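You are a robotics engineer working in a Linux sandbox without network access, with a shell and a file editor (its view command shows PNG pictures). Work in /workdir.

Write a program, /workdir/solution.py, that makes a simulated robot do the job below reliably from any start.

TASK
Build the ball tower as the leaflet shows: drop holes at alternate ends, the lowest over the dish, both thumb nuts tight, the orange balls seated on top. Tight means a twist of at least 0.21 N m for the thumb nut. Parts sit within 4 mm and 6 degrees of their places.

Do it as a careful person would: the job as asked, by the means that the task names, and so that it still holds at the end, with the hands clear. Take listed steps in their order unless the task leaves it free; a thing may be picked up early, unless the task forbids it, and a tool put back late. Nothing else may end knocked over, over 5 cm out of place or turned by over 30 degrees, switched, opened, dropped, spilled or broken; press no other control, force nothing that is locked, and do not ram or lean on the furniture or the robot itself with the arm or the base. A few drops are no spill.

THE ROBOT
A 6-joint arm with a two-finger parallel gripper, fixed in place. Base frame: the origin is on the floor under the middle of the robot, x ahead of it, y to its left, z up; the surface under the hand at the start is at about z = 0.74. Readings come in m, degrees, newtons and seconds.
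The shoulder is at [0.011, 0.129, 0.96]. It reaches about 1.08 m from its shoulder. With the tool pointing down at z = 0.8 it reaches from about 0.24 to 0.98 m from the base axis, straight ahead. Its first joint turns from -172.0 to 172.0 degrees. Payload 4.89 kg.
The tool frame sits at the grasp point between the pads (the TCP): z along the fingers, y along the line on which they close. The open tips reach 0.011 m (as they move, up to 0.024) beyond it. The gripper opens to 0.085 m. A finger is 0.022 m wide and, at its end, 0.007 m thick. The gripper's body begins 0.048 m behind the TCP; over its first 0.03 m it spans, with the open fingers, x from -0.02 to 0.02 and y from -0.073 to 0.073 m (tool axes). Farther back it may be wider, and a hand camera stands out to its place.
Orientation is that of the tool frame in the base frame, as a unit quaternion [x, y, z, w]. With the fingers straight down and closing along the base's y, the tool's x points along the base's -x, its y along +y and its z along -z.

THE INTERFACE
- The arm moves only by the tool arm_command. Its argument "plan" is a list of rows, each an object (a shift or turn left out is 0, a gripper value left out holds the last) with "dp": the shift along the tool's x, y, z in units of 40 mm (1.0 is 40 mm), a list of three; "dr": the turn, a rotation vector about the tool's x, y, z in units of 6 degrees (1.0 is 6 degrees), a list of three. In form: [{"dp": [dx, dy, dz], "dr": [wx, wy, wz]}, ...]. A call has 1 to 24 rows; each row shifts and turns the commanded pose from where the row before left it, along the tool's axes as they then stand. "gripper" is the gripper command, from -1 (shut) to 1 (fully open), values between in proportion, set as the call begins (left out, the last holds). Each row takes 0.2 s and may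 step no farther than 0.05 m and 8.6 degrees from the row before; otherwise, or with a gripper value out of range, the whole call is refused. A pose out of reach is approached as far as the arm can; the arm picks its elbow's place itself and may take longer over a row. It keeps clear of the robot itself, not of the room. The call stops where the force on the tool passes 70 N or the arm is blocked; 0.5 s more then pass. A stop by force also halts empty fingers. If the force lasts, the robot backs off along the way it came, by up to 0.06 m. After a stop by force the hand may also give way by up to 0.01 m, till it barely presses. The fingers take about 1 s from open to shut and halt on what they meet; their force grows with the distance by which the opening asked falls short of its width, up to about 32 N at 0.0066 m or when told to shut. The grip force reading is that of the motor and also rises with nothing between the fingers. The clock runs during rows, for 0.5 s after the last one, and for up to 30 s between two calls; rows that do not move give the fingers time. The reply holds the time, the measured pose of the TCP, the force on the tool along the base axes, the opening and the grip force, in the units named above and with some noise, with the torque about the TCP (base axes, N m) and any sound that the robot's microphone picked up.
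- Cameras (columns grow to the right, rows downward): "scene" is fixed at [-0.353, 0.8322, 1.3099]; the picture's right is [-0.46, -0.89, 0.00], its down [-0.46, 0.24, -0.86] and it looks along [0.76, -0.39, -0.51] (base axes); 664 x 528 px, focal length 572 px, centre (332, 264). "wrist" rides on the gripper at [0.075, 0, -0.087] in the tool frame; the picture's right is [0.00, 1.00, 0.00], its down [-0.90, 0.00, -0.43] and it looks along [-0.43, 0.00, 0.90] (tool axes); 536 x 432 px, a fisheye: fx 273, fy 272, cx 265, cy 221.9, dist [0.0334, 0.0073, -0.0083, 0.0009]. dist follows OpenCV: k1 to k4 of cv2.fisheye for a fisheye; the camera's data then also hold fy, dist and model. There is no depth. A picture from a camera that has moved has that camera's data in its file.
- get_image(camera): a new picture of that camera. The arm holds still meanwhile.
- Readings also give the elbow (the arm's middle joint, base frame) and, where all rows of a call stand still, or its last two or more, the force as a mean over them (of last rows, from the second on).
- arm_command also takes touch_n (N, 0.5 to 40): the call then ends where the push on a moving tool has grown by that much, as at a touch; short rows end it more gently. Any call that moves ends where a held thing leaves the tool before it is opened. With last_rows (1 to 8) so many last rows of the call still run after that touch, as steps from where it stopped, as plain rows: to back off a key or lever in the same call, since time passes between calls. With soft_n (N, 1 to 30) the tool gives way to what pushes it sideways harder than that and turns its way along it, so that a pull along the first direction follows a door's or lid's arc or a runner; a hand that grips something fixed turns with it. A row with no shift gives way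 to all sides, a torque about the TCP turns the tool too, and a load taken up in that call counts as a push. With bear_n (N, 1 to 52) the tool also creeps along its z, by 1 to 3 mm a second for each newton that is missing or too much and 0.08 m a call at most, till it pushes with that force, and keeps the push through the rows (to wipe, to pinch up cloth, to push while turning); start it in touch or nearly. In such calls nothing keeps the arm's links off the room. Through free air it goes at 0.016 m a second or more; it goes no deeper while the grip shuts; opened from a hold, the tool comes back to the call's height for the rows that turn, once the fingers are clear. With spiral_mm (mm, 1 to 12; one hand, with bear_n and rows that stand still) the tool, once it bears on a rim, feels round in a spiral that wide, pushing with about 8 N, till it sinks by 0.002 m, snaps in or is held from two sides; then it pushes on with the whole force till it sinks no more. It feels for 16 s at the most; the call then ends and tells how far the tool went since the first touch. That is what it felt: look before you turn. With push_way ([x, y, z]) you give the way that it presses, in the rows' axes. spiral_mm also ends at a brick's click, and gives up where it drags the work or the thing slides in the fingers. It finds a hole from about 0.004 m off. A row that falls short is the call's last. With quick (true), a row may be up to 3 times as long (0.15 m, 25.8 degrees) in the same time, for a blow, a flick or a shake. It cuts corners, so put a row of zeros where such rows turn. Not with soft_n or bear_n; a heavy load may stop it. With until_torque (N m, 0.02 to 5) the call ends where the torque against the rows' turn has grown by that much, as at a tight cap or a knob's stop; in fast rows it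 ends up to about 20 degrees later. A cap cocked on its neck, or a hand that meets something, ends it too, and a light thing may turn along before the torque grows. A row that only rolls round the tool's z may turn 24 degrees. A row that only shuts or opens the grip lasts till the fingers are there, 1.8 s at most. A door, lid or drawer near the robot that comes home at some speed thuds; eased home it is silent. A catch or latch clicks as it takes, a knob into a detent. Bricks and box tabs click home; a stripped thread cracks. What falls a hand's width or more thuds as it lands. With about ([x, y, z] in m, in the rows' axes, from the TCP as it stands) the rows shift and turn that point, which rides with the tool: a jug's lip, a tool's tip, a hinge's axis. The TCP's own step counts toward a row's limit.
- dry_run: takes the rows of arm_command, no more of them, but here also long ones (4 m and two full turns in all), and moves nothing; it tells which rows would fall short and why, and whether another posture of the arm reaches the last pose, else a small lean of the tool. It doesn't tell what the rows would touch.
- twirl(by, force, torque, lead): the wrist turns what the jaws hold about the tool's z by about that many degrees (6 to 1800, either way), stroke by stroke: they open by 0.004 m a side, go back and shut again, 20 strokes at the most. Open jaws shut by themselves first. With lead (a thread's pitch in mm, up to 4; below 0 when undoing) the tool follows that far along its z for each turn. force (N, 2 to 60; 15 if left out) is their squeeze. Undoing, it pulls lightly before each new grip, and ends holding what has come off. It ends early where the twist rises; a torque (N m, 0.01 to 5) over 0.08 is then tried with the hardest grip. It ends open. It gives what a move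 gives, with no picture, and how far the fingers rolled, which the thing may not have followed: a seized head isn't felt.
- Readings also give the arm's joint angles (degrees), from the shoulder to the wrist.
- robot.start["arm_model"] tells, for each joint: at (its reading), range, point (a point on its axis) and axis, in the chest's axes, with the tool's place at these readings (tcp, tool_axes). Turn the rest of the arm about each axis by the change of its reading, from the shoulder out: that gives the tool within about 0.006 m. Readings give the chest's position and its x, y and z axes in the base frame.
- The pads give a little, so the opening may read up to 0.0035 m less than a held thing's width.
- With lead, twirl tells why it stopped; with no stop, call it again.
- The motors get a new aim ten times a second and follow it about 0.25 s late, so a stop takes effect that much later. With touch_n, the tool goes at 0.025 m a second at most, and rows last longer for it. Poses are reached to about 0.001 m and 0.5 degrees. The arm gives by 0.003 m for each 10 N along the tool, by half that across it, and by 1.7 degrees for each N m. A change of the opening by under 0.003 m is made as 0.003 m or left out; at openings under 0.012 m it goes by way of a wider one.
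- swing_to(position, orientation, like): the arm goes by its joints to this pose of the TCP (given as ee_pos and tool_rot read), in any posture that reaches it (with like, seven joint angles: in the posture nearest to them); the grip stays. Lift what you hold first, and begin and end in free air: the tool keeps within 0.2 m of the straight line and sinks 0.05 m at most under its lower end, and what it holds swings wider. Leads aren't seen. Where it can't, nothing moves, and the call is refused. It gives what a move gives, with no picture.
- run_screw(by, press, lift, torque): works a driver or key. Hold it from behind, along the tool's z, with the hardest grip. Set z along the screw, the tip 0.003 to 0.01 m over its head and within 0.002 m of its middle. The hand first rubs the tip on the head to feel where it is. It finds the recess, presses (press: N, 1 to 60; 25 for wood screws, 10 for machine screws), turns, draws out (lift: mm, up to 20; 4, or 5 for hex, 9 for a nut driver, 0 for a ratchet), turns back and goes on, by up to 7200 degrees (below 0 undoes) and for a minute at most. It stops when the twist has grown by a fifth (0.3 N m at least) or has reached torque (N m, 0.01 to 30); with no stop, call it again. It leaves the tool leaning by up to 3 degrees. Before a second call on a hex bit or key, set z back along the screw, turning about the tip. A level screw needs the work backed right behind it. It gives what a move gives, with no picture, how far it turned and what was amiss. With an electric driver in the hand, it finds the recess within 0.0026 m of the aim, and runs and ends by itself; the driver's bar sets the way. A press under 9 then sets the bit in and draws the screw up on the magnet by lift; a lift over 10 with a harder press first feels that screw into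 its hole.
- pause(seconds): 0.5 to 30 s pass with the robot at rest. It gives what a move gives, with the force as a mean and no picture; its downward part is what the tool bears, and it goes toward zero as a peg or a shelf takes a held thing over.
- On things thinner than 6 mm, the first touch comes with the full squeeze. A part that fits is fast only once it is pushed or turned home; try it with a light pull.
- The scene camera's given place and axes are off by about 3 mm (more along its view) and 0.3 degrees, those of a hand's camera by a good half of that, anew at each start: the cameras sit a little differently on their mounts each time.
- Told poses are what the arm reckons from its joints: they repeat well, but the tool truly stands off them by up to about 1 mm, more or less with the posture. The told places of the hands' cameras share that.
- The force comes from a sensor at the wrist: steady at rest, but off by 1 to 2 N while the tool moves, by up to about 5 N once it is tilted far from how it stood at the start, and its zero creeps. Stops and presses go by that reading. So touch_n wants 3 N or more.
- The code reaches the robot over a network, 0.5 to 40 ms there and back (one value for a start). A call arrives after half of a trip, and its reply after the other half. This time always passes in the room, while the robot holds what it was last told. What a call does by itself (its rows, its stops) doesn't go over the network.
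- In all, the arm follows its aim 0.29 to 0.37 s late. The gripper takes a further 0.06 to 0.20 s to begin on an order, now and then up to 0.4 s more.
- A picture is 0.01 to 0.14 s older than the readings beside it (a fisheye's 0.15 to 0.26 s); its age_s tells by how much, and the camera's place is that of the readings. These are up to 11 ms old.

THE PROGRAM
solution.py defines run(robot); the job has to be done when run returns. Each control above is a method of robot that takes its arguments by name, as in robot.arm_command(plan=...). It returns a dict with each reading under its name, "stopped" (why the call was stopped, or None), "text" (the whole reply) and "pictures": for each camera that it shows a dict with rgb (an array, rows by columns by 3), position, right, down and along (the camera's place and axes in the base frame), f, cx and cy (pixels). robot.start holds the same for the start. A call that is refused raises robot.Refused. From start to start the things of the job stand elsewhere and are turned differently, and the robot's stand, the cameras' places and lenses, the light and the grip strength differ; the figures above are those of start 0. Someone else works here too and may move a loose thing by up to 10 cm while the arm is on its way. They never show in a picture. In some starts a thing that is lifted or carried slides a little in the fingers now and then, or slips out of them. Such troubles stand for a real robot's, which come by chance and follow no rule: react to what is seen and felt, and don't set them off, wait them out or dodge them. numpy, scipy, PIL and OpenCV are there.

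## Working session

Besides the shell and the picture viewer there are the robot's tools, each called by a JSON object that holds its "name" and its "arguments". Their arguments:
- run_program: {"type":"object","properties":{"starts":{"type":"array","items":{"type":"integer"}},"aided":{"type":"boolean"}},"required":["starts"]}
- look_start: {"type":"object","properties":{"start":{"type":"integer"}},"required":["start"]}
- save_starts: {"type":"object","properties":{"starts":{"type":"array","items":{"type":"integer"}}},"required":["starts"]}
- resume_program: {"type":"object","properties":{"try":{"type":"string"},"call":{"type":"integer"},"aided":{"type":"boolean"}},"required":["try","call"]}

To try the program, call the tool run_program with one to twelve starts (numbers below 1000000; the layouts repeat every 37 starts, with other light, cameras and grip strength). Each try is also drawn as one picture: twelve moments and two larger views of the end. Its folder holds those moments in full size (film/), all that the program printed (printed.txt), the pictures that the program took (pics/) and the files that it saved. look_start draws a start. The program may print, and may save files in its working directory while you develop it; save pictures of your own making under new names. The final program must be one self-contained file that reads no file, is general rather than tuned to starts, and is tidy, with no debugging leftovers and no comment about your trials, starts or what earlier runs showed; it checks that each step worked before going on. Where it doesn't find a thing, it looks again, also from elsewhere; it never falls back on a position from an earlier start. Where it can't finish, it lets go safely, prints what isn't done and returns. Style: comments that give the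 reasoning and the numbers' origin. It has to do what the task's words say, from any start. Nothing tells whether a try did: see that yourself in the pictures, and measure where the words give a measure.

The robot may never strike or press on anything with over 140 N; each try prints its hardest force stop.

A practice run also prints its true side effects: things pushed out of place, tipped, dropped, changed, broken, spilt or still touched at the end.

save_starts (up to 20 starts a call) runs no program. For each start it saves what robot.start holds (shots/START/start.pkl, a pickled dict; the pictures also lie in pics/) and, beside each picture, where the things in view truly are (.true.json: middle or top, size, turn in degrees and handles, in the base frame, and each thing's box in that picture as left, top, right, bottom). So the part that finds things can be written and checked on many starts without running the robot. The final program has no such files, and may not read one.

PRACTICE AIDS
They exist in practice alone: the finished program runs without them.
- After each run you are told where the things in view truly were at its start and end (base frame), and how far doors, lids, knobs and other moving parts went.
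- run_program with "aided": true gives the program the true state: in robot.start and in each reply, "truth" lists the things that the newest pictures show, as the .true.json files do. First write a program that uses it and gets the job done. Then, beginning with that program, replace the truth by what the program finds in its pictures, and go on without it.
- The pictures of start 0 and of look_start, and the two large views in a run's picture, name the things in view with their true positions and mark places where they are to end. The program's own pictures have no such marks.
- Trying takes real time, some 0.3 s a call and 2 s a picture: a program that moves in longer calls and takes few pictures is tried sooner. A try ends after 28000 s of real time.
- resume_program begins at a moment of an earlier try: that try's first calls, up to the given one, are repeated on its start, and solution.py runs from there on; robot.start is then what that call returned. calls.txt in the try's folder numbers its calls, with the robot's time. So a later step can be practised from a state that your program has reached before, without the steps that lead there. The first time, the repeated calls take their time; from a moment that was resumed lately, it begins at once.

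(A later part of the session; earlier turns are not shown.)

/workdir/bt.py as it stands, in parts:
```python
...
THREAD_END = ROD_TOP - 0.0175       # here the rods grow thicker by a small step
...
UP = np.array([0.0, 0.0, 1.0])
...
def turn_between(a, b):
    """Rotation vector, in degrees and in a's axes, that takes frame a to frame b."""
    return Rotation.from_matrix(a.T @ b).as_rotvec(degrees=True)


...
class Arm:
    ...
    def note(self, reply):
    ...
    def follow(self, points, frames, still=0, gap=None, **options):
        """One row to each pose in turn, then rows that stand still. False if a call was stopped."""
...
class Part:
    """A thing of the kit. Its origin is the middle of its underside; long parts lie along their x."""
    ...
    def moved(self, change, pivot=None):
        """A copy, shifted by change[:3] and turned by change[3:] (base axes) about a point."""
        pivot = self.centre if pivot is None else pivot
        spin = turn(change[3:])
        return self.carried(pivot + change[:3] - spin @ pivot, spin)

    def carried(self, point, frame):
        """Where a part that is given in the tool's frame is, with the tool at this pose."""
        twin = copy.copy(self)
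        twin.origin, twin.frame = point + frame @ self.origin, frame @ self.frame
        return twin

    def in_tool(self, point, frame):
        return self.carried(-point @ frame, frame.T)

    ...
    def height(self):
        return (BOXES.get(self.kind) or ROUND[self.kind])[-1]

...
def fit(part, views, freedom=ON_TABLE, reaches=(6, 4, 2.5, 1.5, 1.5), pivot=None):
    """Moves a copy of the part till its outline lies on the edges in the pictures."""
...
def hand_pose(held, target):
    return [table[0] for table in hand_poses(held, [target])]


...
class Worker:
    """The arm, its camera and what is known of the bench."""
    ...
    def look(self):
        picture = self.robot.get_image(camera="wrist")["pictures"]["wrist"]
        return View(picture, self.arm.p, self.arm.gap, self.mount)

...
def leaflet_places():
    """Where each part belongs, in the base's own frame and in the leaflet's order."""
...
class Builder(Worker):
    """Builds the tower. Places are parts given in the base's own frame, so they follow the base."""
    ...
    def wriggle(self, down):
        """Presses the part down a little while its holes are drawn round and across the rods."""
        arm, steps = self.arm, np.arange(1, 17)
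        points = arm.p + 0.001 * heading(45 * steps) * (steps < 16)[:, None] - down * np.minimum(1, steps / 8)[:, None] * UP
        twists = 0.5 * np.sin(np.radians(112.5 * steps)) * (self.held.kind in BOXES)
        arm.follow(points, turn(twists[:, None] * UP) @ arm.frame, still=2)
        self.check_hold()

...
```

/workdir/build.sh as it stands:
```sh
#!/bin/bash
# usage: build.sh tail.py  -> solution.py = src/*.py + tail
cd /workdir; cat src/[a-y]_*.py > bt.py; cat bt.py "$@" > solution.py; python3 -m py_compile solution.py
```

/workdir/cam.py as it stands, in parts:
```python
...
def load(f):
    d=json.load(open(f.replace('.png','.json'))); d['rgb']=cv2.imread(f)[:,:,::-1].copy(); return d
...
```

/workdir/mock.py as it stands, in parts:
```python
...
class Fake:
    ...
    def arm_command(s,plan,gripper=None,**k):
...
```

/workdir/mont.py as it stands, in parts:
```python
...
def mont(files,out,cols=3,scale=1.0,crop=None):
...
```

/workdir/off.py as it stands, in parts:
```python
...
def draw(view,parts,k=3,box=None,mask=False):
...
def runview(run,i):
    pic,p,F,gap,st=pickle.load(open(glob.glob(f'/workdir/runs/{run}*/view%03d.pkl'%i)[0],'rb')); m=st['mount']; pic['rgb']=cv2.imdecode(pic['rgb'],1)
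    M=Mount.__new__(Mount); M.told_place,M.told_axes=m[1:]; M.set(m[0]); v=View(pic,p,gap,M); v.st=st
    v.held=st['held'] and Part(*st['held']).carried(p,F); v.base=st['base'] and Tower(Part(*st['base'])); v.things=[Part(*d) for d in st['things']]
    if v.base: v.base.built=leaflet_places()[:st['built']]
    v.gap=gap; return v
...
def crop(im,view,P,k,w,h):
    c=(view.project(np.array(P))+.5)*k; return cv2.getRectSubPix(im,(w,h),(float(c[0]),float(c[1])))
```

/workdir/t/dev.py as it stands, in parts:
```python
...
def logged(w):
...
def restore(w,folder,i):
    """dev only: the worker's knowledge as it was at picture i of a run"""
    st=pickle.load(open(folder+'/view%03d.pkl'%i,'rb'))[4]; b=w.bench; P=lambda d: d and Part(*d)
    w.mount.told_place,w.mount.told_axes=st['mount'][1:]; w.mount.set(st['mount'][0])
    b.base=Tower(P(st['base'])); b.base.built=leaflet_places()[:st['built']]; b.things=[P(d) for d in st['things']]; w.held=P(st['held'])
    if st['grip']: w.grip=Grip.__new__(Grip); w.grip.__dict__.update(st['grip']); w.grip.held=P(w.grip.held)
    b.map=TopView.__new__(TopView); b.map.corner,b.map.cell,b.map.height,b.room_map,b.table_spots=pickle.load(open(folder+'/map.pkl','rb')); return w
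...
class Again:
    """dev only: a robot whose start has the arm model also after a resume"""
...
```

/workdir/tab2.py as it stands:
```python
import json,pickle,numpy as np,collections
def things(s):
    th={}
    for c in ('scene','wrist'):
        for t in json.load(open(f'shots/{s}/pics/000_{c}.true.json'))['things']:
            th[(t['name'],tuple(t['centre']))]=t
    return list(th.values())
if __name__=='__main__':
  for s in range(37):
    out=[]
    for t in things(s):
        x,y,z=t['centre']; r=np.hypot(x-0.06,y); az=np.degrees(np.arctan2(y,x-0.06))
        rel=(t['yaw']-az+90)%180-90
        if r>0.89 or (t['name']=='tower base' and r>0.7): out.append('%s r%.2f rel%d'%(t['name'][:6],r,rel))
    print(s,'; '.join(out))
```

```bash
cd /workdir; cat off.py; cat mock.py; cat mont.py
```

```text
import pickle,glob
from bt import *
from tab2 import things
from mont import mont
np.set_printoptions(precision=2,suppress=True,linewidth=200)
KIND={'tow':'base','cat':'dish','met':'spacer','red':'ramp','yel':'ramp','gre':'ramp','blu':'ramp','top':'bar','ora':'ball'}
def truth_parts(s):
    out=[]
    for t in things(s%37):
        k=KIND[t['name'][:3]]; c=np.array(t['centre'])
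        if t['tilt']>45: continue
        z=TABLE if t['foot_top_z'][0]<0.743 else t['foot_top_z'][0]
        out.append(Part(k,[c[0],c[1],z],turn([0,0,t['yaw']]),t['name'].split()[0] if k=='ramp' else k))
    return out
def loadviews(s,run='008'):
    log,t=pickle.load(open(f'runs/{run}_start{s}/log.pkl','rb')); mount=Mount(); V=[]
    for tag,pic,p,F,gap in log:
        v=View(pic,p,gap,mount); v.tag=tag; V.append(v)
    return V,mount,t
def draw(view,parts,k=3,box=None,mask=False):
    im=view.data['rgb'][:,:,::-1].copy()
    if mask: im[view.free==0]=im[view.free==0]//2+np.array([90,0,60],np.uint8)
    im=cv2.resize(im,None,fx=k,fy=k,interpolation=cv2.INTER_CUBIC)
    for p in parts:
        rows=p.outline((view.eye-p.origin)@p.frame)
        for u in view.project(p.at(rows[:,:3])): cv2.circle(im,tuple(np.int32((u+.5)*k*8-4)),8,(255,255,0),-1,cv2.LINE_AA,3)
    if box is not None:
        c=(view.project(np.array(box[0]))+.5)*k; im=cv2.getRectSubPix(im,(box[1],box[2]),(float(c[0]),float(c[1])))
    return im
def near_views(part,V,maxang=40):
    out=[]
    for v in V:
        d=v.eye-part.origin
        if np.degrees(np.arctan2(np.hypot(*d[:2]),d[2]))<maxang and v.shows(v.project(part.origin)): out.append(v)
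    return out
def calviews(s,tags='sb'):
    V,mount,_=loadviews(s); mount.set(pickle.load(open('/tmp/mounts.pkl','rb'))[s])
    return [v for v in V if v.tag in tags]
def fitdims(make,x0,items,scale,reaches=(4,2.5,2,1.5,1.5,1.5,1.5)):
    """make(x)-> outline fn; items: (part, views); parts refit on the table"""
    x=np.array(x0,float); parts=[Part('tmp',p.origin,p.frame) for p,_ in items]; n=len(x)
    for reach in reaches:
        N=np.eye(n+3*len(parts))*.3; R=np.zeros(len(N)); ms=[]
        for i,(p,(_,W)) in enumerate(zip(parts,items)):
            idx=np.r_[:n,n+3*i:n+3*i+3]
            for v in W:
                def px(xx,pp):
                    return v.project(pp.at(make(xx)((v.eye-p.origin)@p.frame)[:,:3]))
                OUTLINES['tmp']=make(x); rows=make(x)((v.eye-p.origin)@p.frame)
                e=find_edges(p,v,reach)
                if not len(e[0]): continue
                sel=[np.argmin(np.linalg.norm(rows[:,:3]-q,axis=1)) for q in e[0]]
                p0=px(x,p); cols=[px(x+1e-3*scale*d,p) for d in np.eye(n)]+[px(x,p.moved(1e-3*w)) for w in ON_TABLE]
                if any(c.shape!=p0.shape for c in cols): continue
                w=edge_weights(e,reach); J=np.column_stack([np.sum((c-p0)[sel]*e[1],1)/1e-3 for c in cols])*w[:,None]; r=np.sum((p0[sel]-e[2])*e[1],1)*w
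                N[np.ix_(idx,idx)]+=J.T@J; R[idx]+=J.T@r
        d=-np.linalg.solve(N,R); x+=d[:n]*scale; parts=[p.moved(d[n+3*i:n+3*i+3]@ON_TABLE) for i,p in enumerate(parts)]
    OUTLINES['tmp']=make(x)
    return x,parts,np.array([match(p,W) for p,(_,W) in zip(parts,items)])
def surveys():
    out={}
    for f in sorted(glob.glob('/workdir/runs/01[12]_start*/log.pkl')): out[int(f.split('start')[1].split('/')[0])]=f
    return out
def rawviews(f):
    log,_=pickle.load(open(f,'rb')); mount=Mount(log[0][1],log[0][2],log[0][3]); V=[]
    for tag,pic,p,F,gap in log:
        v=View(pic,p,gap,mount); v.tag=tag; V.append(v)
    return V,mount
def report(s,F):
    T=things(s%37)
    def ok(p):
        t=min(T,key=lambda t:np.hypot(*(p.centre-t['centre'])[:2])); d=np.hypot(*(p.centre-t['centre'])[:2])
        if d>.005: return '?' if p.kind not in('board','leaflet','funnel','nut') else ''
        if p.kind in BOXES and abs(wrap(p.yaw-t['yaw']))>3 or p.kind=='ramp' and p.name not in t['name'] or p.kind in ROUND and abs(p.centre[2]-t['centre'][2])>.002: return '!'
        return ''
    return ' '.join('%s%s%s%d'%(p.name[:3],'L'*int(p.lying),ok(p),100*p.match) for p in F)
def found(f):
    mount,L=pickle.load(open(f.replace('log.pkl','found.pkl'),'rb')); F=[]
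    for k,o,fr,n,m in L: F.append(Part(k,o,fr,n)); F[-1].match=m
    return mount,F

def allsurveys():
    S=surveys(); S.update({s:f'/workdir/runs/008_start{s}/log.pkl' for s in (0,5,8,9,12,13,16,30)}); return S
def survey_data(s):
    f=allsurveys()[s]; V,mount=rawviews(f); m,F=found(f); mount.set(m); return [v for v in V if v.tag in 'sb'],F
def runview(run,i):
    pic,p,F,gap,st=pickle.load(open(glob.glob(f'/workdir/runs/{run}*/view%03d.pkl'%i)[0],'rb')); m=st['mount']; pic['rgb']=cv2.imdecode(pic['rgb'],1)
    M=Mount.__new__(Mount); M.told_place,M.told_axes=m[1:]; M.set(m[0]); v=View(pic,p,gap,M); v.st=st
    v.held=st['held'] and Part(*st['held']).carried(p,F); v.base=st['base'] and Tower(Part(*st['base'])); v.things=[Part(*d) for d in st['things']]
    if v.base: v.base.built=leaflet_places()[:st['built']]
    v.gap=gap; return v
def dots(im,view,P,k,col=(0,255,255)):
    for u in view.project(np.reshape(P,(-1,3))): cv2.circle(im,tuple(np.int32((u+.5)*k*8-4)),8,col,-1,cv2.LINE_AA,3)
def crop(im,view,P,k,w,h):
    c=(view.project(np.array(P))+.5)*k; return cv2.getRectSubPix(im,(w,h),(float(c[0]),float(c[1])))
"""Planning only: an ideal robot and ideal eyes, on saved surveys."""
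import sys,time,off,bt
from off import *
class Refused(Exception): pass
class Fake:
    Refused=Refused
    def __init__(s,st):
        s.start=st; s.kin=Kinematics(st); s.p=np.array(st['ee_pos']); s.F=Rotation.from_quat(st['tool_rot']).as_matrix(); s.gap=.085; s.t=0; s.w=None; s.worst=(1,1); s.n=0; s.q=None; s.notes=[]
    def reply(s,stopped=None):
        q=s.q if s.q is not None else s.kin.joints(s.p,s.F)[0]; s.n+=1
        return {'ee_pos':s.p.copy(),'tool_rot':Rotation.from_matrix(s.F).as_quat(),'joint angles':np.insert(q,2,0),'finger_gap':max(s.gap,s.w.grip.width) if s.w.grip else s.gap,'stopped':stopped,'contact_force':[0,0,0],'torque':[0,0,0],'time_s':s.t,'fingers rolled':1080,'grasp_force':0}
    def arm_command(s,plan,gripper=None,**k):
        if gripper is not None: s.gap=(gripper+1)/2*.085
        Q=[]
        for r in plan:
            dp=np.array(r.get('dp',[0,0,0]))*.04; dr=np.array(r.get('dr',[0,0,0]))*6
            if np.linalg.norm(dp)>.05 or np.linalg.norm(dr)>8.6: s.notes.append('REFUSED')
            s.p=s.p+s.F@dp; s.F=s.F@turn(dr); s.t+=.2; q=s.kin.joints(s.p,s.F)[0]
            if np.isnan(q[0]): s.notes.append('short@'+s.w.now)
            else: s.q=q; Q.append(q)
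        s.t+=.5
        if Q:
            h,a=clearance(s.kin,np.array(Q),hand_balls(max(s.gap,s.w.grip.width if s.w.grip else 0)),s.w.bench.base.solids()[:2]+[p.solid() for p in s.w.bench.things if p.kind=='leaflet'])
            if min(h.min(),a.min())<.002: s.notes.append('near %.0f/%.0f@%s'%(h.min()*1000,a.min()*1000,s.w.now))
        return s.reply()
    def twirl(s,**k): s.t+=150; s.p=s.p-.007*UP; return s.reply('the torque asked for')
class V:
    def without(s,p): return s
def same(part,*a,**k):
    r=part.moved(np.zeros(6)); r.match=1; return r
def play(s,verbose=False):
    Vs,F=survey_data(s); st=pickle.load(open(f'shots/{s%37}/start.pkl','rb')); r=Fake(st); w=Builder(r); r.w=w; w.now='start'
    w.bench.base=Tower([p for p in F if p.kind=='base'][0]); w.bench.things=[p for p in F if p.kind!='base']; w.bench.note_clutter(Vs)
    def look():
        v=V(); v.tcp,v.frame=w.arm.p,w.arm.frame; return v
    w.look=look; keep=bt.fit,bt.refit,bt.find; bt.fit=bt.refit=same; bt.find=lambda *a,**k:[]
    def say(w,*a,**k):
        if a[0] in('base','\nMISHAP'): r.notes.append(' '.join(map(str,a)))
    bt.say=say
    take=w.take; add=w.add
    def t(part,grip):
        z=grip.frame[:,2]; lean=np.degrees(np.arcsin(grip.frame[2,0])); side=np.degrees(np.arcsin(grip.frame[2,1]))
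        if verbose or abs(lean)>20 or abs(side)>1 or part.lying: r.notes.append('%s%s(%.0f,%.0f%s)'%(part.name[:4],'L'*int(part.lying),lean,side,'W'*(grip.width<.01)))
        take(part,grip)
    def a(place): w.now=place.name[:4]; add(place)
    pd=w.put_down
    def p(*a): r.notes.append('down'); pd(*a)
    w.take,w.add,w.put_down=t,a,p; t0=time.time(); w.arm.line([*w.arm.p[:2],TRAVEL])
    try: w.build(); res='ok'
    except Failed as e: res='FAILED '+str(e)
    finally: bt.fit,bt.refit,bt.find=keep
    notes=[n for i,n in enumerate(r.notes) if n not in r.notes[max(0,i-1):i]]
    print(s,'L%d'%(s%37),res,'%.0fs cpu%.0f'%(r.t,time.time()-t0),*notes,flush=True); return w
if __name__=='__main__':
    for s in (map(int,sys.argv[1:]) if sys.argv[1:] else sorted(allsurveys(),key=lambda s:s%37)): play(s)
import sys,cv2,numpy as np
def mont(files,out,cols=3,scale=1.0,crop=None):
    ims=[cv2.imread(f) if isinstance(f,str) else f for f in files]
    if crop: ims=[i[crop[1]:crop[3],crop[0]:crop[2]] for i in ims]
    h,w=ims[0].shape[:2]; h=int(h*scale); w=int(w*scale)
    ims=[cv2.resize(i,(w,h),interpolation=cv2.INTER_CUBIC if scale>=1 else cv2.INTER_AREA) for i in ims]
    for i,f in zip(ims,files):
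        if isinstance(f,str): cv2.putText(i,f.split('/')[-1][:9],(3,14),0,0.45,(255,0,255),1)
    while len(ims)%cols: ims.append(ims[0]*0)
    cv2.imwrite(out,np.vstack([np.hstack(ims[i:i+cols]) for i in range(0,len(ims),cols)]))
if __name__=='__main__': mont(sys.argv[4:],sys.argv[1],int(sys.argv[2]),float(sys.argv[3]))
```

```bash
cd /workdir; sed -n 128,150p runs/033_start9/calls.txt | cut -c1-200; cat x0.py; python3 - <<'P'
from off import *
for i in range(38,46):
    v=runview('033_start9',i); print(i,v.st['calls'],v.tcp,v.held and v.held.name, v.base.origin*1000, v.base.yaw)
P
```

```text
128 261.7 s get_image
129 264.2 s arm_command
130 267.5 s arm_command
131 270.6 s arm_command
132 270.6 s get_image
133 273.7 s arm_command
134 275.6 s arm_command
135 277.9 s arm_command
136 277.9 s get_image
137 280.0 s arm_command
138 283.7 s arm_command
139 286.9 s arm_command
140 289.0 s arm_command
141 289.1 s get_image
142 291.2 s arm_command
143 291.2 s get_image
144 293.4 s arm_command
145 295.2 s arm_command
146 297.5 s arm_command
147 301.8 s arm_command
148 306.1 s arm_command
149 307.4 s arm_command
150 308.5 s arm_command
import numpy as np, os, time, pickle
from scipy.spatial.transform import Rotation as Rot
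def down(az, lean=0, side=0):
    a=np.radians(az); x=np.array([np.cos(a),np.sin(a),0]); z=np.array([0,0,-1.]); y=np.cross(z,x)
    return np.column_stack([x,y,z])@Rot.from_rotvec([0,np.radians(lean),0]).as_matrix()@Rot.from_rotvec([np.radians(side),0,0]).as_matrix()
class X:
    def __init__(s,robot): s.robot=robot; s.r=robot.start
    def pose(s): return np.array(s.r['ee_pos']), Rot.from_quat(s.r['tool_rot']).as_matrix()
    def show(s,tag):
        r=s.r; print(tag,r['time_s'],r['ee_pos'],'F',r['contact_force'],'T',r['torque'],'gap',r['finger_gap'],r['grasp_force'],(r['stopped'] or '')[:60],[l for l in r['text'].split('\n') if l.split(':')[0] not in ('time_s','ee_pos','tool_rot','contact_force','torque','finger_gap','grasp_force','joint angles','elbow','chest position','chest axes') and not l.startswith(('joints allow','stopped'))])
    def cmd(s,tag='',**k):
        s.r=s.robot.arm_command(**k); s.show(tag); return s.r
    def go(s,p,R=None,still=2,step=0.04,tag=None,**k):
        p0,R0=s.pose(); p=np.array(p,float)
        if R is None: R=s.R
        s.R=R
        w=Rot.from_matrix(R0.T@R).as_rotvec()
        n=int(max(1,np.ceil(np.linalg.norm(p-p0)/step),np.ceil(np.degrees(np.linalg.norm(w))/8)))
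        rows=[]
        for i in range(n):
            Ri=R0@Rot.from_rotvec(w*i/n).as_matrix()
            rows.append({'dp':(Ri.T@(p-p0)/n/0.04).tolist(),'dr':(np.degrees(w)/n/6).tolist()})
        rows+=[{'dp':[0,0,0]}]*still
        for i in range(0,len(rows),24):
            s.r=s.robot.arm_command(plan=rows[i:i+24],**k)
        p1,R1=s.pose()
        if tag: s.show(tag+' err %s %s'%(np.round((p1-p)*1000,1),np.round(np.degrees(Rot.from_matrix(R1.T@R).as_rotvec()),2)))
    def over(s,p,R,h=1.03,**k):
        p0,R0=s.pose()
        s.go([p0[0],p0[1],h],R0,0); s.go([p[0],p[1],h],R,0); s.go(p,R,**k)
    def grip(s,w,n=5,tag='grip'):
        s.cmd(tag,plan=[{'dp':[0,0,0]}]*n,gripper=float(np.clip(w/0.085*2-1,-1,1)))
    def pic(s,c='wrist'):
        r=s.robot.get_image(camera=c); return r
    def truth(s,name,near=None):
        t=[t for t in s.pic('scene')['truth'] if t['name'].startswith(name)]
        if near is not None: t=sorted(t,key=lambda t:np.hypot(t['centre'][0]-near[0],t['centre'][1]-near[1]))[:1]
        print('truth',[(q['name'],q['centre'],q['yaw'],q['tilt']) for q in t]); return t
38 128 [0.27 0.49 1.06] None [574.48 377.81 740.  ] -140.75675827360246
39 132 [0.34 0.46 0.83] None [574.48 377.81 740.  ] -140.75675827360246
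40 136 [0.34 0.46 0.83] red [574.48 377.81 740.  ] -140.75675827360246
41 141 [0.6  0.34 1.02] red [574.48 377.81 740.  ] -140.75675827360246
42 143 [0.54 0.41 1.02] red [574.48 377.81 740.  ] -140.75675827360246
43 155 [0.57 0.38 0.97] red [574.11 377.37 740.  ] -141.04749389588838
44 163 [0.57 0.38 0.97] red [574.11 377.37 740.  ] -141.04749389588838
45 171 [0.57 0.38 0.97] red [574.11 377.37 740.  ] -141.04749389588838
```

```bash
cd /workdir; cat > t/e10.py <<'E'

def run(robot):
    w=restore(logged(Builder(Again(robot))),'/workdir/runs/033_start9',43); arm=w.arm
    w.held=Part(*pickle.load(open('/workdir/runs/033_start9/view043.pkl','rb'))[4]['held'])
    B=w.bench.base.frame; p0=arm.p.copy(); F0=arm.frame
    def rel(d,r=(0,0,0),still=3,**k):
        arm.note(w.robot.arm_command(plan=[{'dp':list(arm.frame.T@B@np.array(d,float)/40),'dr':list(arm.frame.T@B@np.array(r,float)/6)}]+[{'dp':[0,0,0]}]*still,**k))
    def show(t): print(t,(arm.p-p0)@B*1000,turn_between(F0,arm.frame)@F0.T@B,'F',(arm.force-f0)@B,'T',(arm.torque-t0)@B)
    print('tool in base',(F0.T@B).round(2),'held centre',(w.held.carried(arm.p,arm.frame).origin-w.bench.base.origin)@B*1000)
    rel([0,0,3]); f0=arm.force; t0=arm.torque; show('start'); print(f0@B)
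    for ax in (0,1):
        for s in (1,1,1,-1,-1,-1,-1,-1,-1,1,1,1):
            d=np.zeros(3); d[ax]=s; rel(d); show('xy'[ax])
    for s in (1,1,1,-1,-1,-1,-1,-1,-1,1,1,1):
        rel([0,0,0],[0,0,.5*s]); show('r')
    w.look()
E
./build.sh t/dev.py t/e10.py
```

```text
(no output)
```

{"name": "resume_program", "arguments": {"try": "033_start9", "call": 146, "aided": true}}

```text
start 9: the program ran to its end; ended at 353 s after 38 calls; force stops 0; side effects: tower red is still touched; picture: runs/034_start9/film.png
truly, at the start (base frame, m): tower base middle [0.575, 0.378, 0.851], turned -141.0 degrees; catch dish middle [0.364, 0.847, 0.748], turned -79.0 degrees; metal spacer middle [0.516, 0.539, 0.752], turned -97.0 degrees; metal spacer middle [0.38, 0.431, 0.752], turned 7.0 degrees; red tower ramp middle [0.949, 0.536, 0.747], turned -51.0 degrees; metal spacer middle [0.479, 0.411, 0.752], turned -128.0 degrees; metal spacer middle [0.199, 0.765, 0.752], turned 177.0 degrees; yellow tower ramp middle [0.821, 0.302, 0.747], turned -54.0 degrees; metal spacer middle [0.284, 0.555, 0.748], turned -45.0 degrees; metal spacer middle [0.505, 0.486, 0.752], turned -51.0 degrees; green tower ramp middle [0.685, 0.117, 0.747], turned -149.0 degrees; metal spacer middle [0.256, 0.542, 0.752], turned -135.0 degrees; metal spacer middle [0.444, 0.488, 0.752], turned 81.0 degrees; blue tower ramp middle [0.606, 0.253, 0.747], turned -139.0 degrees; top bar middle [0.893, 0.444, 0.754], turned -47.0 degrees; orange ball middle [0.172, 0.656, 0.749], turned 10.0 degrees
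truly, at the end (base frame, m): tower base middle [0.575, 0.377, 0.851], turned -141.0 degrees; catch dish middle [0.521, 0.335, 0.769], turned -61.0 degrees; metal spacer middle [0.516, 0.539, 0.752], turned -97.0 degrees; metal spacer middle [0.659, 0.446, 0.773], turned 12.0 degrees; red tower ramp middle [0.575, 0.378, 0.958], turned -141.0 degrees; metal spacer middle [0.479, 0.411, 0.752], turned -128.0 degrees; metal spacer middle [0.199, 0.765, 0.752], turned 177.0 degrees; yellow tower ramp middle [0.821, 0.302, 0.747], turned -54.0 degrees; metal spacer middle [0.284, 0.555, 0.748], turned -45.0 degrees; metal spacer middle [0.505, 0.486, 0.752], turned -51.0 degrees; green tower ramp middle [0.685, 0.117, 0.747], turned -149.0 degrees; metal spacer middle [0.491, 0.31, 0.773], turned -146.0 degrees; metal spacer middle [0.444, 0.488, 0.752], turned 81.0 degrees; blue tower ramp middle [0.606, 0.253, 0.747], turned -139.0 degrees; top bar middle [0.893, 0.444, 0.754], turned -47.0 degrees; orange ball middle [0.172, 0.656, 0.749], turned 10.0 degrees
0.46  1.12 -0.36] T [ 0.1  -0.03 -0.01]
x [ 0.16 -0.13  3.  ] [0. 0. 0.] F [4.44 0.61 0.29] T [ 0.08 -0.03 -0.03]
x [-0.34 -0.11  3.  ] [ 0.1  -0.04 -0.15] F [5.89 0.67 1.01] T [ 0.08  0.   -0.05]
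x [-1.31 -0.35  3.  ] [ 0.1  -0.04 -0.15] F [6.16 0.96 1.06] T [ 0.08  0.05 -0.07]
x [-0.66 -0.5   2.9 ] [ 0.14  0.07 -0.15] F [5.61 1.2  0.22] T [ 0.03  0.1  -0.06]
x [ 0.03 -0.28  2.6 ] [ 0.14  0.07 -0.15] F [4.23 1.66 0.4 ] T [-0.05  0.09 -0.04]
x [-0.05 -0.22  2.5 ] [-0.01 -0.   -0.15] F [1.68 1.02 0.25] T [-0.06  0.12 -0.05]
y [-0.03  0.28  2.4 ] [-0.1   0.04  0.11] F [ 2.85 -0.75  0.58] T [-0.09  0.09  0.06]
y [0.01 1.28 3.  ] [ 0.03  0.1  -0.15] F [ 0.1  -0.78 -0.37] T [ 0.05 -0.04 -0.03]
y [0.05 1.5  2.9 ] [-0.11  0.03 -0.14] F [ 2.17 -2.36  0.21] T [ 0.01 -0.02 -0.03]
y [0.05 1.5  2.8 ] [ 0.03  0.1  -0.15] F [ 0.4  -1.27 -0.2 ] T [ 0.04  0.   -0.01]
y [0.  0.  2.8] [ 0.03  0.11 -0.26] F [ 0.81  0.08 -0.2 ] T [-0.01 -0.01 -0.08]
y [0.  0.  2.8] [ 0.03  0.1  -0.15] F [ 1.04  0.11 -0.25] T [-0.03 -0.02 -0.06]
y [ 0.03 -0.92  3.3 ] [ 0.1  -0.04 -0.15] F [ 1.29  2.1  -0.78] T [-0.07  0.01 -0.02]
y [ 0.27 -1.89  3.5 ] [ 0.03  0.1  -0.15] F [1.65 2.23 0.49] T [-0.05  0.03 -0.03]
y [-0.03 -3.06  3.6 ] [ 0.03  0.1  -0.15] F [1.24 2.16 0.57] T [-0.05  0.   -0.04]
y [-0.03 -2.42  3.5 ] [ 0.03  0.1  -0.15] F [0.18 2.09 0.15] T [-0.08 -0.   -0.03]
y [ 0.18 -1.05  3.3 ] [ 0.03  0.1  -0.15] F [0.88 2.04 0.36] T [-0.07  0.08 -0.05]
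y [ 0.19 -0.41  3.2 ] [ 0.03  0.1  -0.15] F [0.23 2.05 0.46] T [-0.06  0.04 -0.05]
r [-0.05 -0.22  2.9 ] [0.15 0.07 0.1 ] F [0.34 1.9  0.39] T [-0.08  0.05 -0.2 ]
r [0.05 0.22 2.8 ] [0.32 0.14 0.56] F [0.77 1.69 0.33] T [ 0.02  0.09 -0.37]
r [-0.08  0.06  2.9 ] [ 0.04 -0.    0.83] F [0.63 1.55 0.72] T [ 0.07  0.06 -0.48]
r [-0.01  0.14  2.7 ] [0.03 0.   0.72] F [0.17 0.57 0.43] T [ 0.03  0.01 -0.14]
r [-0.09  0.2   2.7 ] [0.03 0.   0.72] F [0.14 0.27 0.39] T [ 0.05  0.01 -0.14]
r [-0.1  -0.44  2.7 ] [ 0.12 -0.04  0.25] F [0.92 1.22 0.19] T [0.01 0.06 0.04]
r [-0.05 -0.22  3.3 ] [0.04 0.11 0.11] F [ 0.55  1.49 -0.7 ] T [-0.06  0.09  0.14]
r [-0.08  0.06  3.3 ] [ 0.13  0.07 -0.37] F [0.54 1.37 0.09] T [0.05 0.09 0.27]
r [-0.19  0.41  3.2 ] [-0.07 -0.11 -0.72] F [0.42 1.23 0.04] T [0.08 0.12 0.41]
r [-0.14 -0.01  3.3 ] [-0.07 -0.11 -0.72] F [0.32 1.71 0.47] T [0.01 0.02 0.26]
r [-0.22  0.05  2.9 ] [ 0.01 -0.26 -0.51] F [ 0.47  0.15 -0.15] T [-0.01  0.05 -0.03]
r [-0.22  0.05  2.7 ] [ 0.03 -0.25 -0.  ] F [ 0.24  0.23 -0.01] T [-0.11  0.04 -0.02]
```

```bash
cd /workdir; head -16 runs/034_start9/printed.txt | sed 's/  */ /g'
```

```text
tool in base [[-1. 0. 0.09]
 [ 0. 1. -0. ]
 [-0.09 -0. -1. ]] held centre [ -0.2 0.32 207.1 ]
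start [0. 0. 3.] [0. 0. 0.] F [0. 0. 0.] T [0. 0. 0.]
[ 0.9 -0.43 -0.75]
x [ 0.4 -0.45 2.7 ] [0.04 0.11 0.11] F [-0.6 1.23 0.16] T [ 0.05 -0. 0.11]
x [ 1.48 -0.55 2.7 ] [0.04 0.11 0.11] F [-1.21 0.97 0.07] T [0.07 0.11 0.15]
x [ 1.84 -0.59 2.9 ] [ 0.08 0.22 -0. ] F [-4.5 1.16 -1.56] T [ 0.02 0.02 -0.03]
x [ 1.67 -0.32 2.6 ] [ 0.04 0.11 -0. ] F [-1.3 1.03 -0.36] T [ 0.1 -0. -0.03]
x [ 1.22 -0.08 3.2 ] [ 0.04 0.11 -0. ] F [ 0.02 1.27 -0.38] T [ 0.02 -0.08 -0.03]
x [ 0.33 -0.39 3. ] [ 0.04 0.11 -0. ] F [ 0.46 1.12 -0.36] T [ 0.1 -0.03 -0.01]
x [ 0.16 -0.13 3. ] [0. 0. 0.] F [4.44 0.61 0.29] T [ 0.08 -0.03 -0.03]
x [-0.34 -0.11 3. ] [ 0.1 -0.04 -0.15] F [5.89 0.67 1.01] T [ 0.08 0. -0.05]
x [-1.31 -0.35 3. ] [ 0.1 -0.04 -0.15] F [6.16 0.96 1.06] T [ 0.08 0.05 -0.07]
x [-0.66 -0.5 2.9 ] [ 0.14 0.07 -0.15] F [5.61 1.2 0.22] T [ 0.03 0.1 -0.06]
x [ 0.03 -0.28 2.6 ] [ 0.14 0.07 -0.15] F [4.23 1.66 0.4 ] T [-0.05 0.09 -0.04]
```

```bash
cd /workdir
cat > t/e11.py <<'E'

def run(robot):
    w=restore(logged(Builder(Again(robot))),'/workdir/runs/033_start9',42); arm=w.arm
    w.bench.base.origin,w.bench.base.frame=pickle.load(open('/workdir/runs/033_start9/view043.pkl','rb'))[4]['base'][1:3]
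    w.look=lambda: Worker.look(w)
    B=w.bench.base.frame; rng=np.random.default_rng(1)
    def measure():
        v=w.look(); h=w.held.carried(v.tcp,v.frame); pads=v.tcp+0.015*v.frame[:,2]
        sc=np.diag([0.005,0.001,0.0015,1.0,3.0,0.5]); fr=np.hstack([sc[:,:3]@v.frame.T,sc[:,3:]@v.frame.T])
        b=max((fit(h.moved(np.append(0*UP,s*v.frame[:,1]),pads),[v],fr,pivot=pads) for s in (0,2.5,-2.5)),key=lambda p:p.match).in_tool(v.tcp,v.frame)
        d=(turn_between(w.held.frame,b.frame)@w.held.frame.T)[1]
        if abs(d)>.6: w.held=b
        return d
    ref=w.held.carried(arm.p,arm.frame); ref=Part('ramp',ref.origin+B@[.00085,0,0],B)
    def pose(e,z,tilt=(0,0,0)):
        p=ref.moved(np.append(B@[e[0],e[1],0],B@[tilt[0],tilt[1],e[2]+tilt[2]])); p.origin[2]+=THREAD_END+z-ref.origin[2]; return hand_pose(w.held,p)
    def go(*poses,**k): return arm.follow([p[0] for p in poses],[p[1] for p in poses],**k)
    res={}
    for n in range(20):
        e=rng.uniform(-1,1,3)*[.001,.001,.25]
        for way in 'yxfw':
            go(pose(e,.005),still=2); s=(-1)**n
            if way=='y':
                e2=e+[0,s*.002,0]; t=(-s*2,0,0); go(pose(e2,.004,t),still=1); go(*[pose(e2,z,t) for z in (.001,-.002,-.005)],still=2)
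            if way=='x':
                e2=e+[s*.0018,0,0]; t=(0,s*1.5,0); go(pose(e2,.005,t),still=1); go(*[pose(e2,z,t) for z in (.002,-.001,-.004,-.007)],still=2)
            if way=='f':
                go(pose(e,-.005),still=2)
            if way=='w':
                go(pose(e,.0015),still=2); w.wriggle(.002); w.wriggle(.002); go(pose(e,-.005),still=2)
            f=arm.force@B; d=measure(); res.setdefault(way,[]).append(abs(d)>1)
            print(way,'%.1f'%d,f.round(1),end='  ')
            arm.follow([arm.p+.005*UP,arm.p+.01*UP],[arm.frame]*2)
        print(e*[1000,1000,1],'lean %.0f'%np.degrees(np.arcsin(arm.frame[2,0])))
    print({k:sum(v) for k,v in res.items()})
E
./build.sh t/dev.py t/e11.py
```

```text
(no output)
```

{"name": "resume_program", "arguments": {"try": "033_start9", "call": 146, "aided": true}}

```text
start 9: the program ran to its end; ended at 856 s after 420 calls; force stops 0; side effects: tower red is still touched; picture: runs/035_start9/film.png
truly, at the start (base frame, m): tower base middle [0.575, 0.378, 0.851], turned -141.0 degrees; catch dish middle [0.364, 0.847, 0.748], turned -79.0 degrees; metal spacer middle [0.516, 0.539, 0.752], turned -97.0 degrees; metal spacer middle [0.38, 0.431, 0.752], turned 7.0 degrees; red tower ramp middle [0.949, 0.536, 0.747], turned -51.0 degrees; metal spacer middle [0.479, 0.411, 0.752], turned -128.0 degrees; metal spacer middle [0.199, 0.765, 0.752], turned 177.0 degrees; yellow tower ramp middle [0.821, 0.302, 0.747], turned -54.0 degrees; metal spacer middle [0.284, 0.555, 0.748], turned -45.0 degrees; metal spacer middle [0.505, 0.486, 0.752], turned -51.0 degrees; green tower ramp middle [0.685, 0.117, 0.747], turned -149.0 degrees; metal spacer middle [0.256, 0.542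, 0.752], turned -135.0 degrees; metal spacer middle [0.444, 0.488, 0.752], turned 81.0 degrees; blue tower ramp middle [0.606, 0.253, 0.747], turned -139.0 degrees; top bar middle [0.893, 0.444, 0.754], turned -47.0 degrees; orange ball middle [0.172, 0.656, 0.749], turned 10.0 degrees
truly, at the end (base frame, m): tower base middle [0.575, 0.378, 0.851], turned -141.0 degrees; catch dish middle [0.523, 0.335, 0.769], turned -61.0 degrees; metal spacer middle [0.516, 0.539, 0.752], turned -97.0 degrees; metal spacer middle [0.658, 0.446, 0.773], turned 12.0 degrees; red tower ramp middle [0.575, 0.377, 0.959], turned -141.0 degrees; metal spacer middle [0.479, 0.411, 0.752], turned -128.0 degrees; metal spacer middle [0.199, 0.765, 0.752], turned 177.0 degrees; yellow tower ramp middle [0.821, 0.302, 0.747], turned -54.0 degrees; metal spacer middle [0.284, 0.555, 0.748], turned -45.0 degrees; metal spacer middle [0.505, 0.486, 0.752], turned -51.0 degrees; green tower ramp middle [0.685, 0.117, 0.747], turned -149.0 degrees; metal spacer middle [0.491, 0.31, 0.773], turned -146.0 degrees; metal spacer middle [0.444, 0.488, 0.752], turned 81.0 degrees; blue tower ramp middle [0.606, 0.253, 0.747], turned -139.0 degrees; top bar middle [0.893, 0.444, 0.754], turned -47.0 degrees; orange ball middle [0.172, 0.656, 0.749], turned 10.0 degrees
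0.6 -2.  -0.3]  x -1.5 [-3.7 -1.  13.3]  f -0.0 [-0.8 -1.3  5.7]  w 0.3 [ 0.6 -0.4 -0.4]  [ 0.02  0.9  -0.18] lean 7
y 0.1 [-4.   1.6  8.9]  x 2.4 [ 3.7  0.8 12.7]  f -0.0 [0.6 2.  7.9]  w 0.7 [-0.2  1.6 12.1]  [ 0.9  -0.38 -0.04] lean 5
y 0.5 [ 2.4 -3.3  9.1]  x -1.5 [-4.5 -0.4 13.5]  f 1.0 [0.5 0.9 7. ]  w -0.1 [ 1.   0.8 -0.7]  [ 0.66 -0.18  0.02] lean 5
y 0.5 [8.4 1.4 8.9]  x 2.3 [13.4 -2.1 12.7]  f -0.1 [ 3.  -1.3  5.7]  w -1.3 [ 1.4 -2.9  2.1]  [-0.94  0.51  0.02] lean 3
y 1.0 [ 2.8 -4.  10.3]  x -1.5 [-4.6 -3.7 12.2]  f 0.7 [ 1.9 -2.8  5.7]  w 0.4 [ 1.  -2.5 -0. ]  [-0.34  0.58 -0.1 ] lean 3
y 0.6 [0.8 1.3 0.2]  x 2.0 [ 6.3  0.8 13.3]  f -0.0 [ 0.9 -0.8 -0.6]  w -0.1 [ 0.9  0.2 -1.2]  [-0.09 -0.73 -0.05] lean 1
y 0.4 [ 0.6 -2.6 -0.3]  x -1.7 [-1.4 -0.  14.5]  f 0.3 [ 1.4 -0.7  6.8]  w 0.1 [ 1.5 -0.4 -1. ]  [-0.59 -0.48  0.13] lean 3
y 0.2 [0.4 1.9 0.1]  x 2.2 [ 7.7 -2.1 13.2]  f -0.1 [ 0.7 -0.2  0. ]  w -0.2 [ 0.7 -1.6 -0.5]  [-0.44 -0.03  0.24] lean 1
y 0.1 [-3.7 -3.7  9.4]  x -1.6 [-6.9 -0.1 12.8]  f 0.0 [-1.4 -1.7  5.3]  w 0.3 [ 0.6 -0.8 -0.9]  [0.92 0.45 0.02] lean 2
y -0.0 [3.4 2.7 9.6]  x 2.0 [10.1  3.4 14.4]  f -0.2 [3.5 0.4 7.4]  w -0.4 [ 1.1  0.2 -1. ]  [-0.45 -0.68  0.23] lean 0
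y -0.3 [ 0.1 -1.8  0.1]  x -1.6 [-3.3 -1.6 12.4]  f -0.1 [ 2.8 -1.1  8.8]  w -0.3 [ 1.1 -0.6 -0.5]  [ 0.03 -0.77  0.06] lean 2
y -0.0 [ 1.4  2.9 12.2]  x 4.2 [ 2.3 -2.4  3.1]  f 0.4 [ 1.4 -4.4 12.4]  w -0.1 [ 0.1 -1.8 12.4]  [0.55 0.23 0.21] lean -2
y 0.1 [ 3.2 -3.4 10. ]  x 1.3 [-1.7 -0.   1.2]  f -0.2 [ 2.7 -1.   7.3]  w -0.1 [ 1.4 -1.4  0.1]  [-0.92  0.06 -0.02] lean -4
y -0.2 [1.5 1.8 0.7]  x 1.9 [10.4 -0.4 16.1]  f -0.7 [ 7.4 -0.2  6.5]  w -0.6 [ 3.7 -1.  17.9]  [-0.88  0.28  0.18] lean -4
y -0.2 [-1.2 -3.4  8.1]  x -1.8 [-6.4 -1.3 11.8]  f 0.1 [-1.4 -1.7  6.3]  w 0.0 [ 0.7  0.3 -1.2]  [ 0.19 -0.48  0.17] lean -3
y 0.1 [ 0.5  1.5 -0.1]  x 1.3 [ 7.3 -0.6 13.6]  f -0.5 [-0.8  0.  10.3]  w 0.0 [ 0.3  0.  -1.3]  [0.02 0.02 0.13] lean -4
y -0.3 [ 1.8 -3.8 12.2]  x -2.2 [ 0.2 -2.4 14.3]  f 0.7 [ 1.   0.  -0.2]  w -0.5 [ 0.5 -0.9 -0. ]  [-0.7   0.64  0.09] lean -3
y -0.3 [ 1.2  3.5 12.1]  x -0.2 [4.2 0.4 0.6]  f -0.1 [-0.3 -1.4  8.2]  w -0.1 [ 1.8  1.5 15.8]  [ 0.57 -0.62  0.15] lean -3
y -0.1 [ 0.2 -1.7 -0.4]  x -1.7 [ 0.4  1.2 16.9]  f -0.1 [ 0.6 -0.2 -0.8]  w -0.1 [ 0.8  0.8 -0.9]  [-0.62 -0.84  0.18] lean -1
y 0.1 [0.8 2.5 9.8]  x 1.7 [ 3.3 -1.  14. ]  f -0.0 [ 1.3 -1.6  7.7]  w -0.0 [ 1.3 -1.5 -0.5]  [ 0.72  0.75 -0.01] lean -3
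{'y': 1, 'x': 19, 'f': 0, 'w': 1}
```

```bash
cd /workdir
python3 - <<'P'
from off import *
ims=[]
for i in (114,115,116,117,118,119):
    v=runview('033_start12',i); parts=[v.held] if v.held else []
    if i>115: parts.append(v.base)
    im=draw(v,parts,k=2); c=v.held.centre if v.held else v.tcp-.05*UP
    ims.append(crop(im,v,c,2,600,520)); print(i,v.held and (v.held.frame[:,2].round(3),(v.held.origin-v.base.origin)@v.base.frame*1000), v.gap)
mont(ims,'v/a.png',3)
P
```

```text
114 None 0.0691
115 (array([0., 0., 1.]), array([   5.99, -146.67,   60.3 ])) 0.0499
116 (array([0., 0., 1.]), array([ 50.1 ,  -0.45, 239.47])) 0.0499
117 (array([-0., -0.,  1.]), array([ 50.08,  -0.6 , 239.89])) 0.0499
118 (array([ 0., -0.,  1.]), array([ 50.  ,  -0.2 , 239.89])) 0.0499
119 None 0.0694
```

View /workdir/v/a.png

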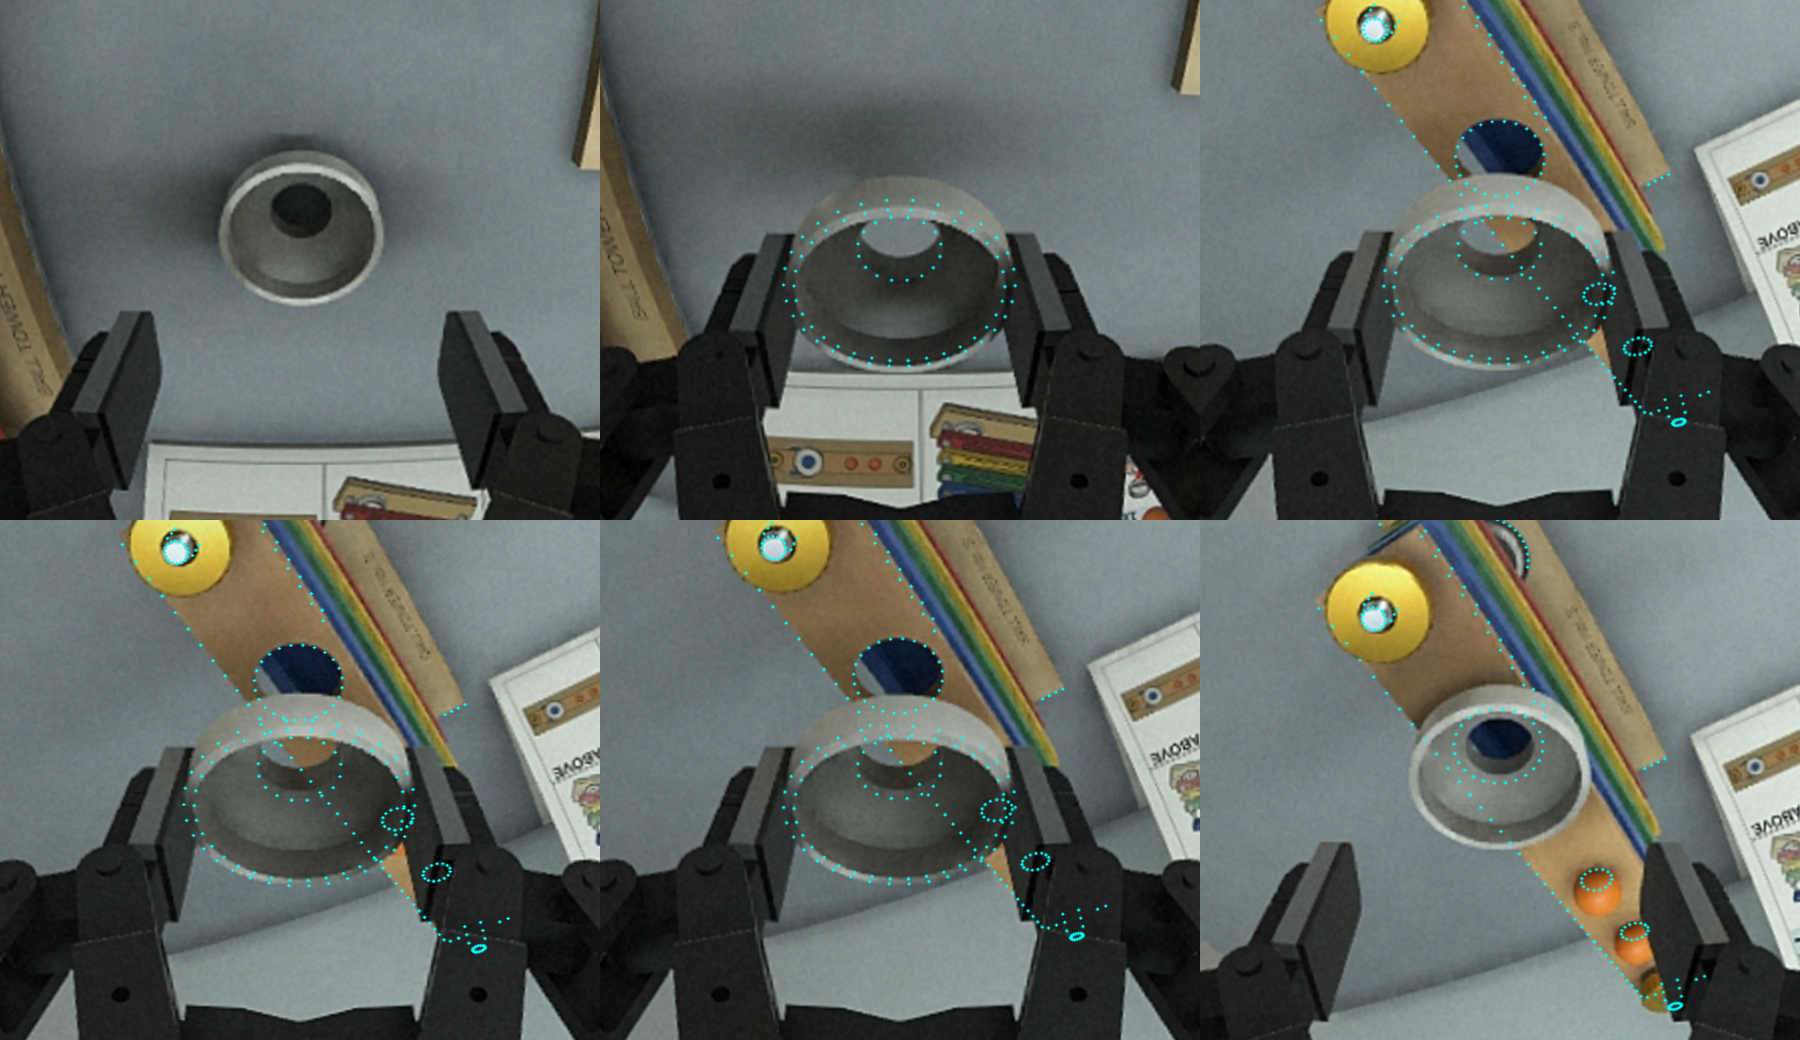

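```bash
cd /workdir; python3 - <<'P'
from off import *
ims=[]
L=[('033_start12',114),('033_start12',119),('033_start12',116)]
for r in ('030_start39','032_start39'):
    n=len(glob.glob('runs/%s/view*.pkl'%r)); print(r,n,[(i,runview(r,i).held and runview(r,i).held.name) for i in range(n)])
for r,i in L:
    v=runview(r,i)
    f=v.held or [p for p in v.things if p.kind=='funnel'] 
    if not f: f=leaflet_places()[-1].carried(v.base.origin,v.base.frame)
    elif isinstance(f,list): f=f[0]
    k=6; im=draw(v,[],k=k); ims.append(crop(im,v,f.centre,k,720,720))
mont(ims,'v/a.png',3)
P
```

```text
030_start39 22 [(0, None), (1, 'nut'), (2, 'nut'), (3, None), (4, None), (5, 'nut'), (6, None), (7, 'nut'), (8, 'nut'), (9, None), (10, None), (11, 'ball'), (12, 'ball'), (13, None), (14, None), (15, 'ball'), (16, 'ball'), (17, None), (18, None), (19, 'funnel'), (20, 'funnel'), (21, None)]
032_start39 6 [(0, None), (1, 'funnel'), (2, 'funnel'), (3, None), (4, None), (5, None)]
```

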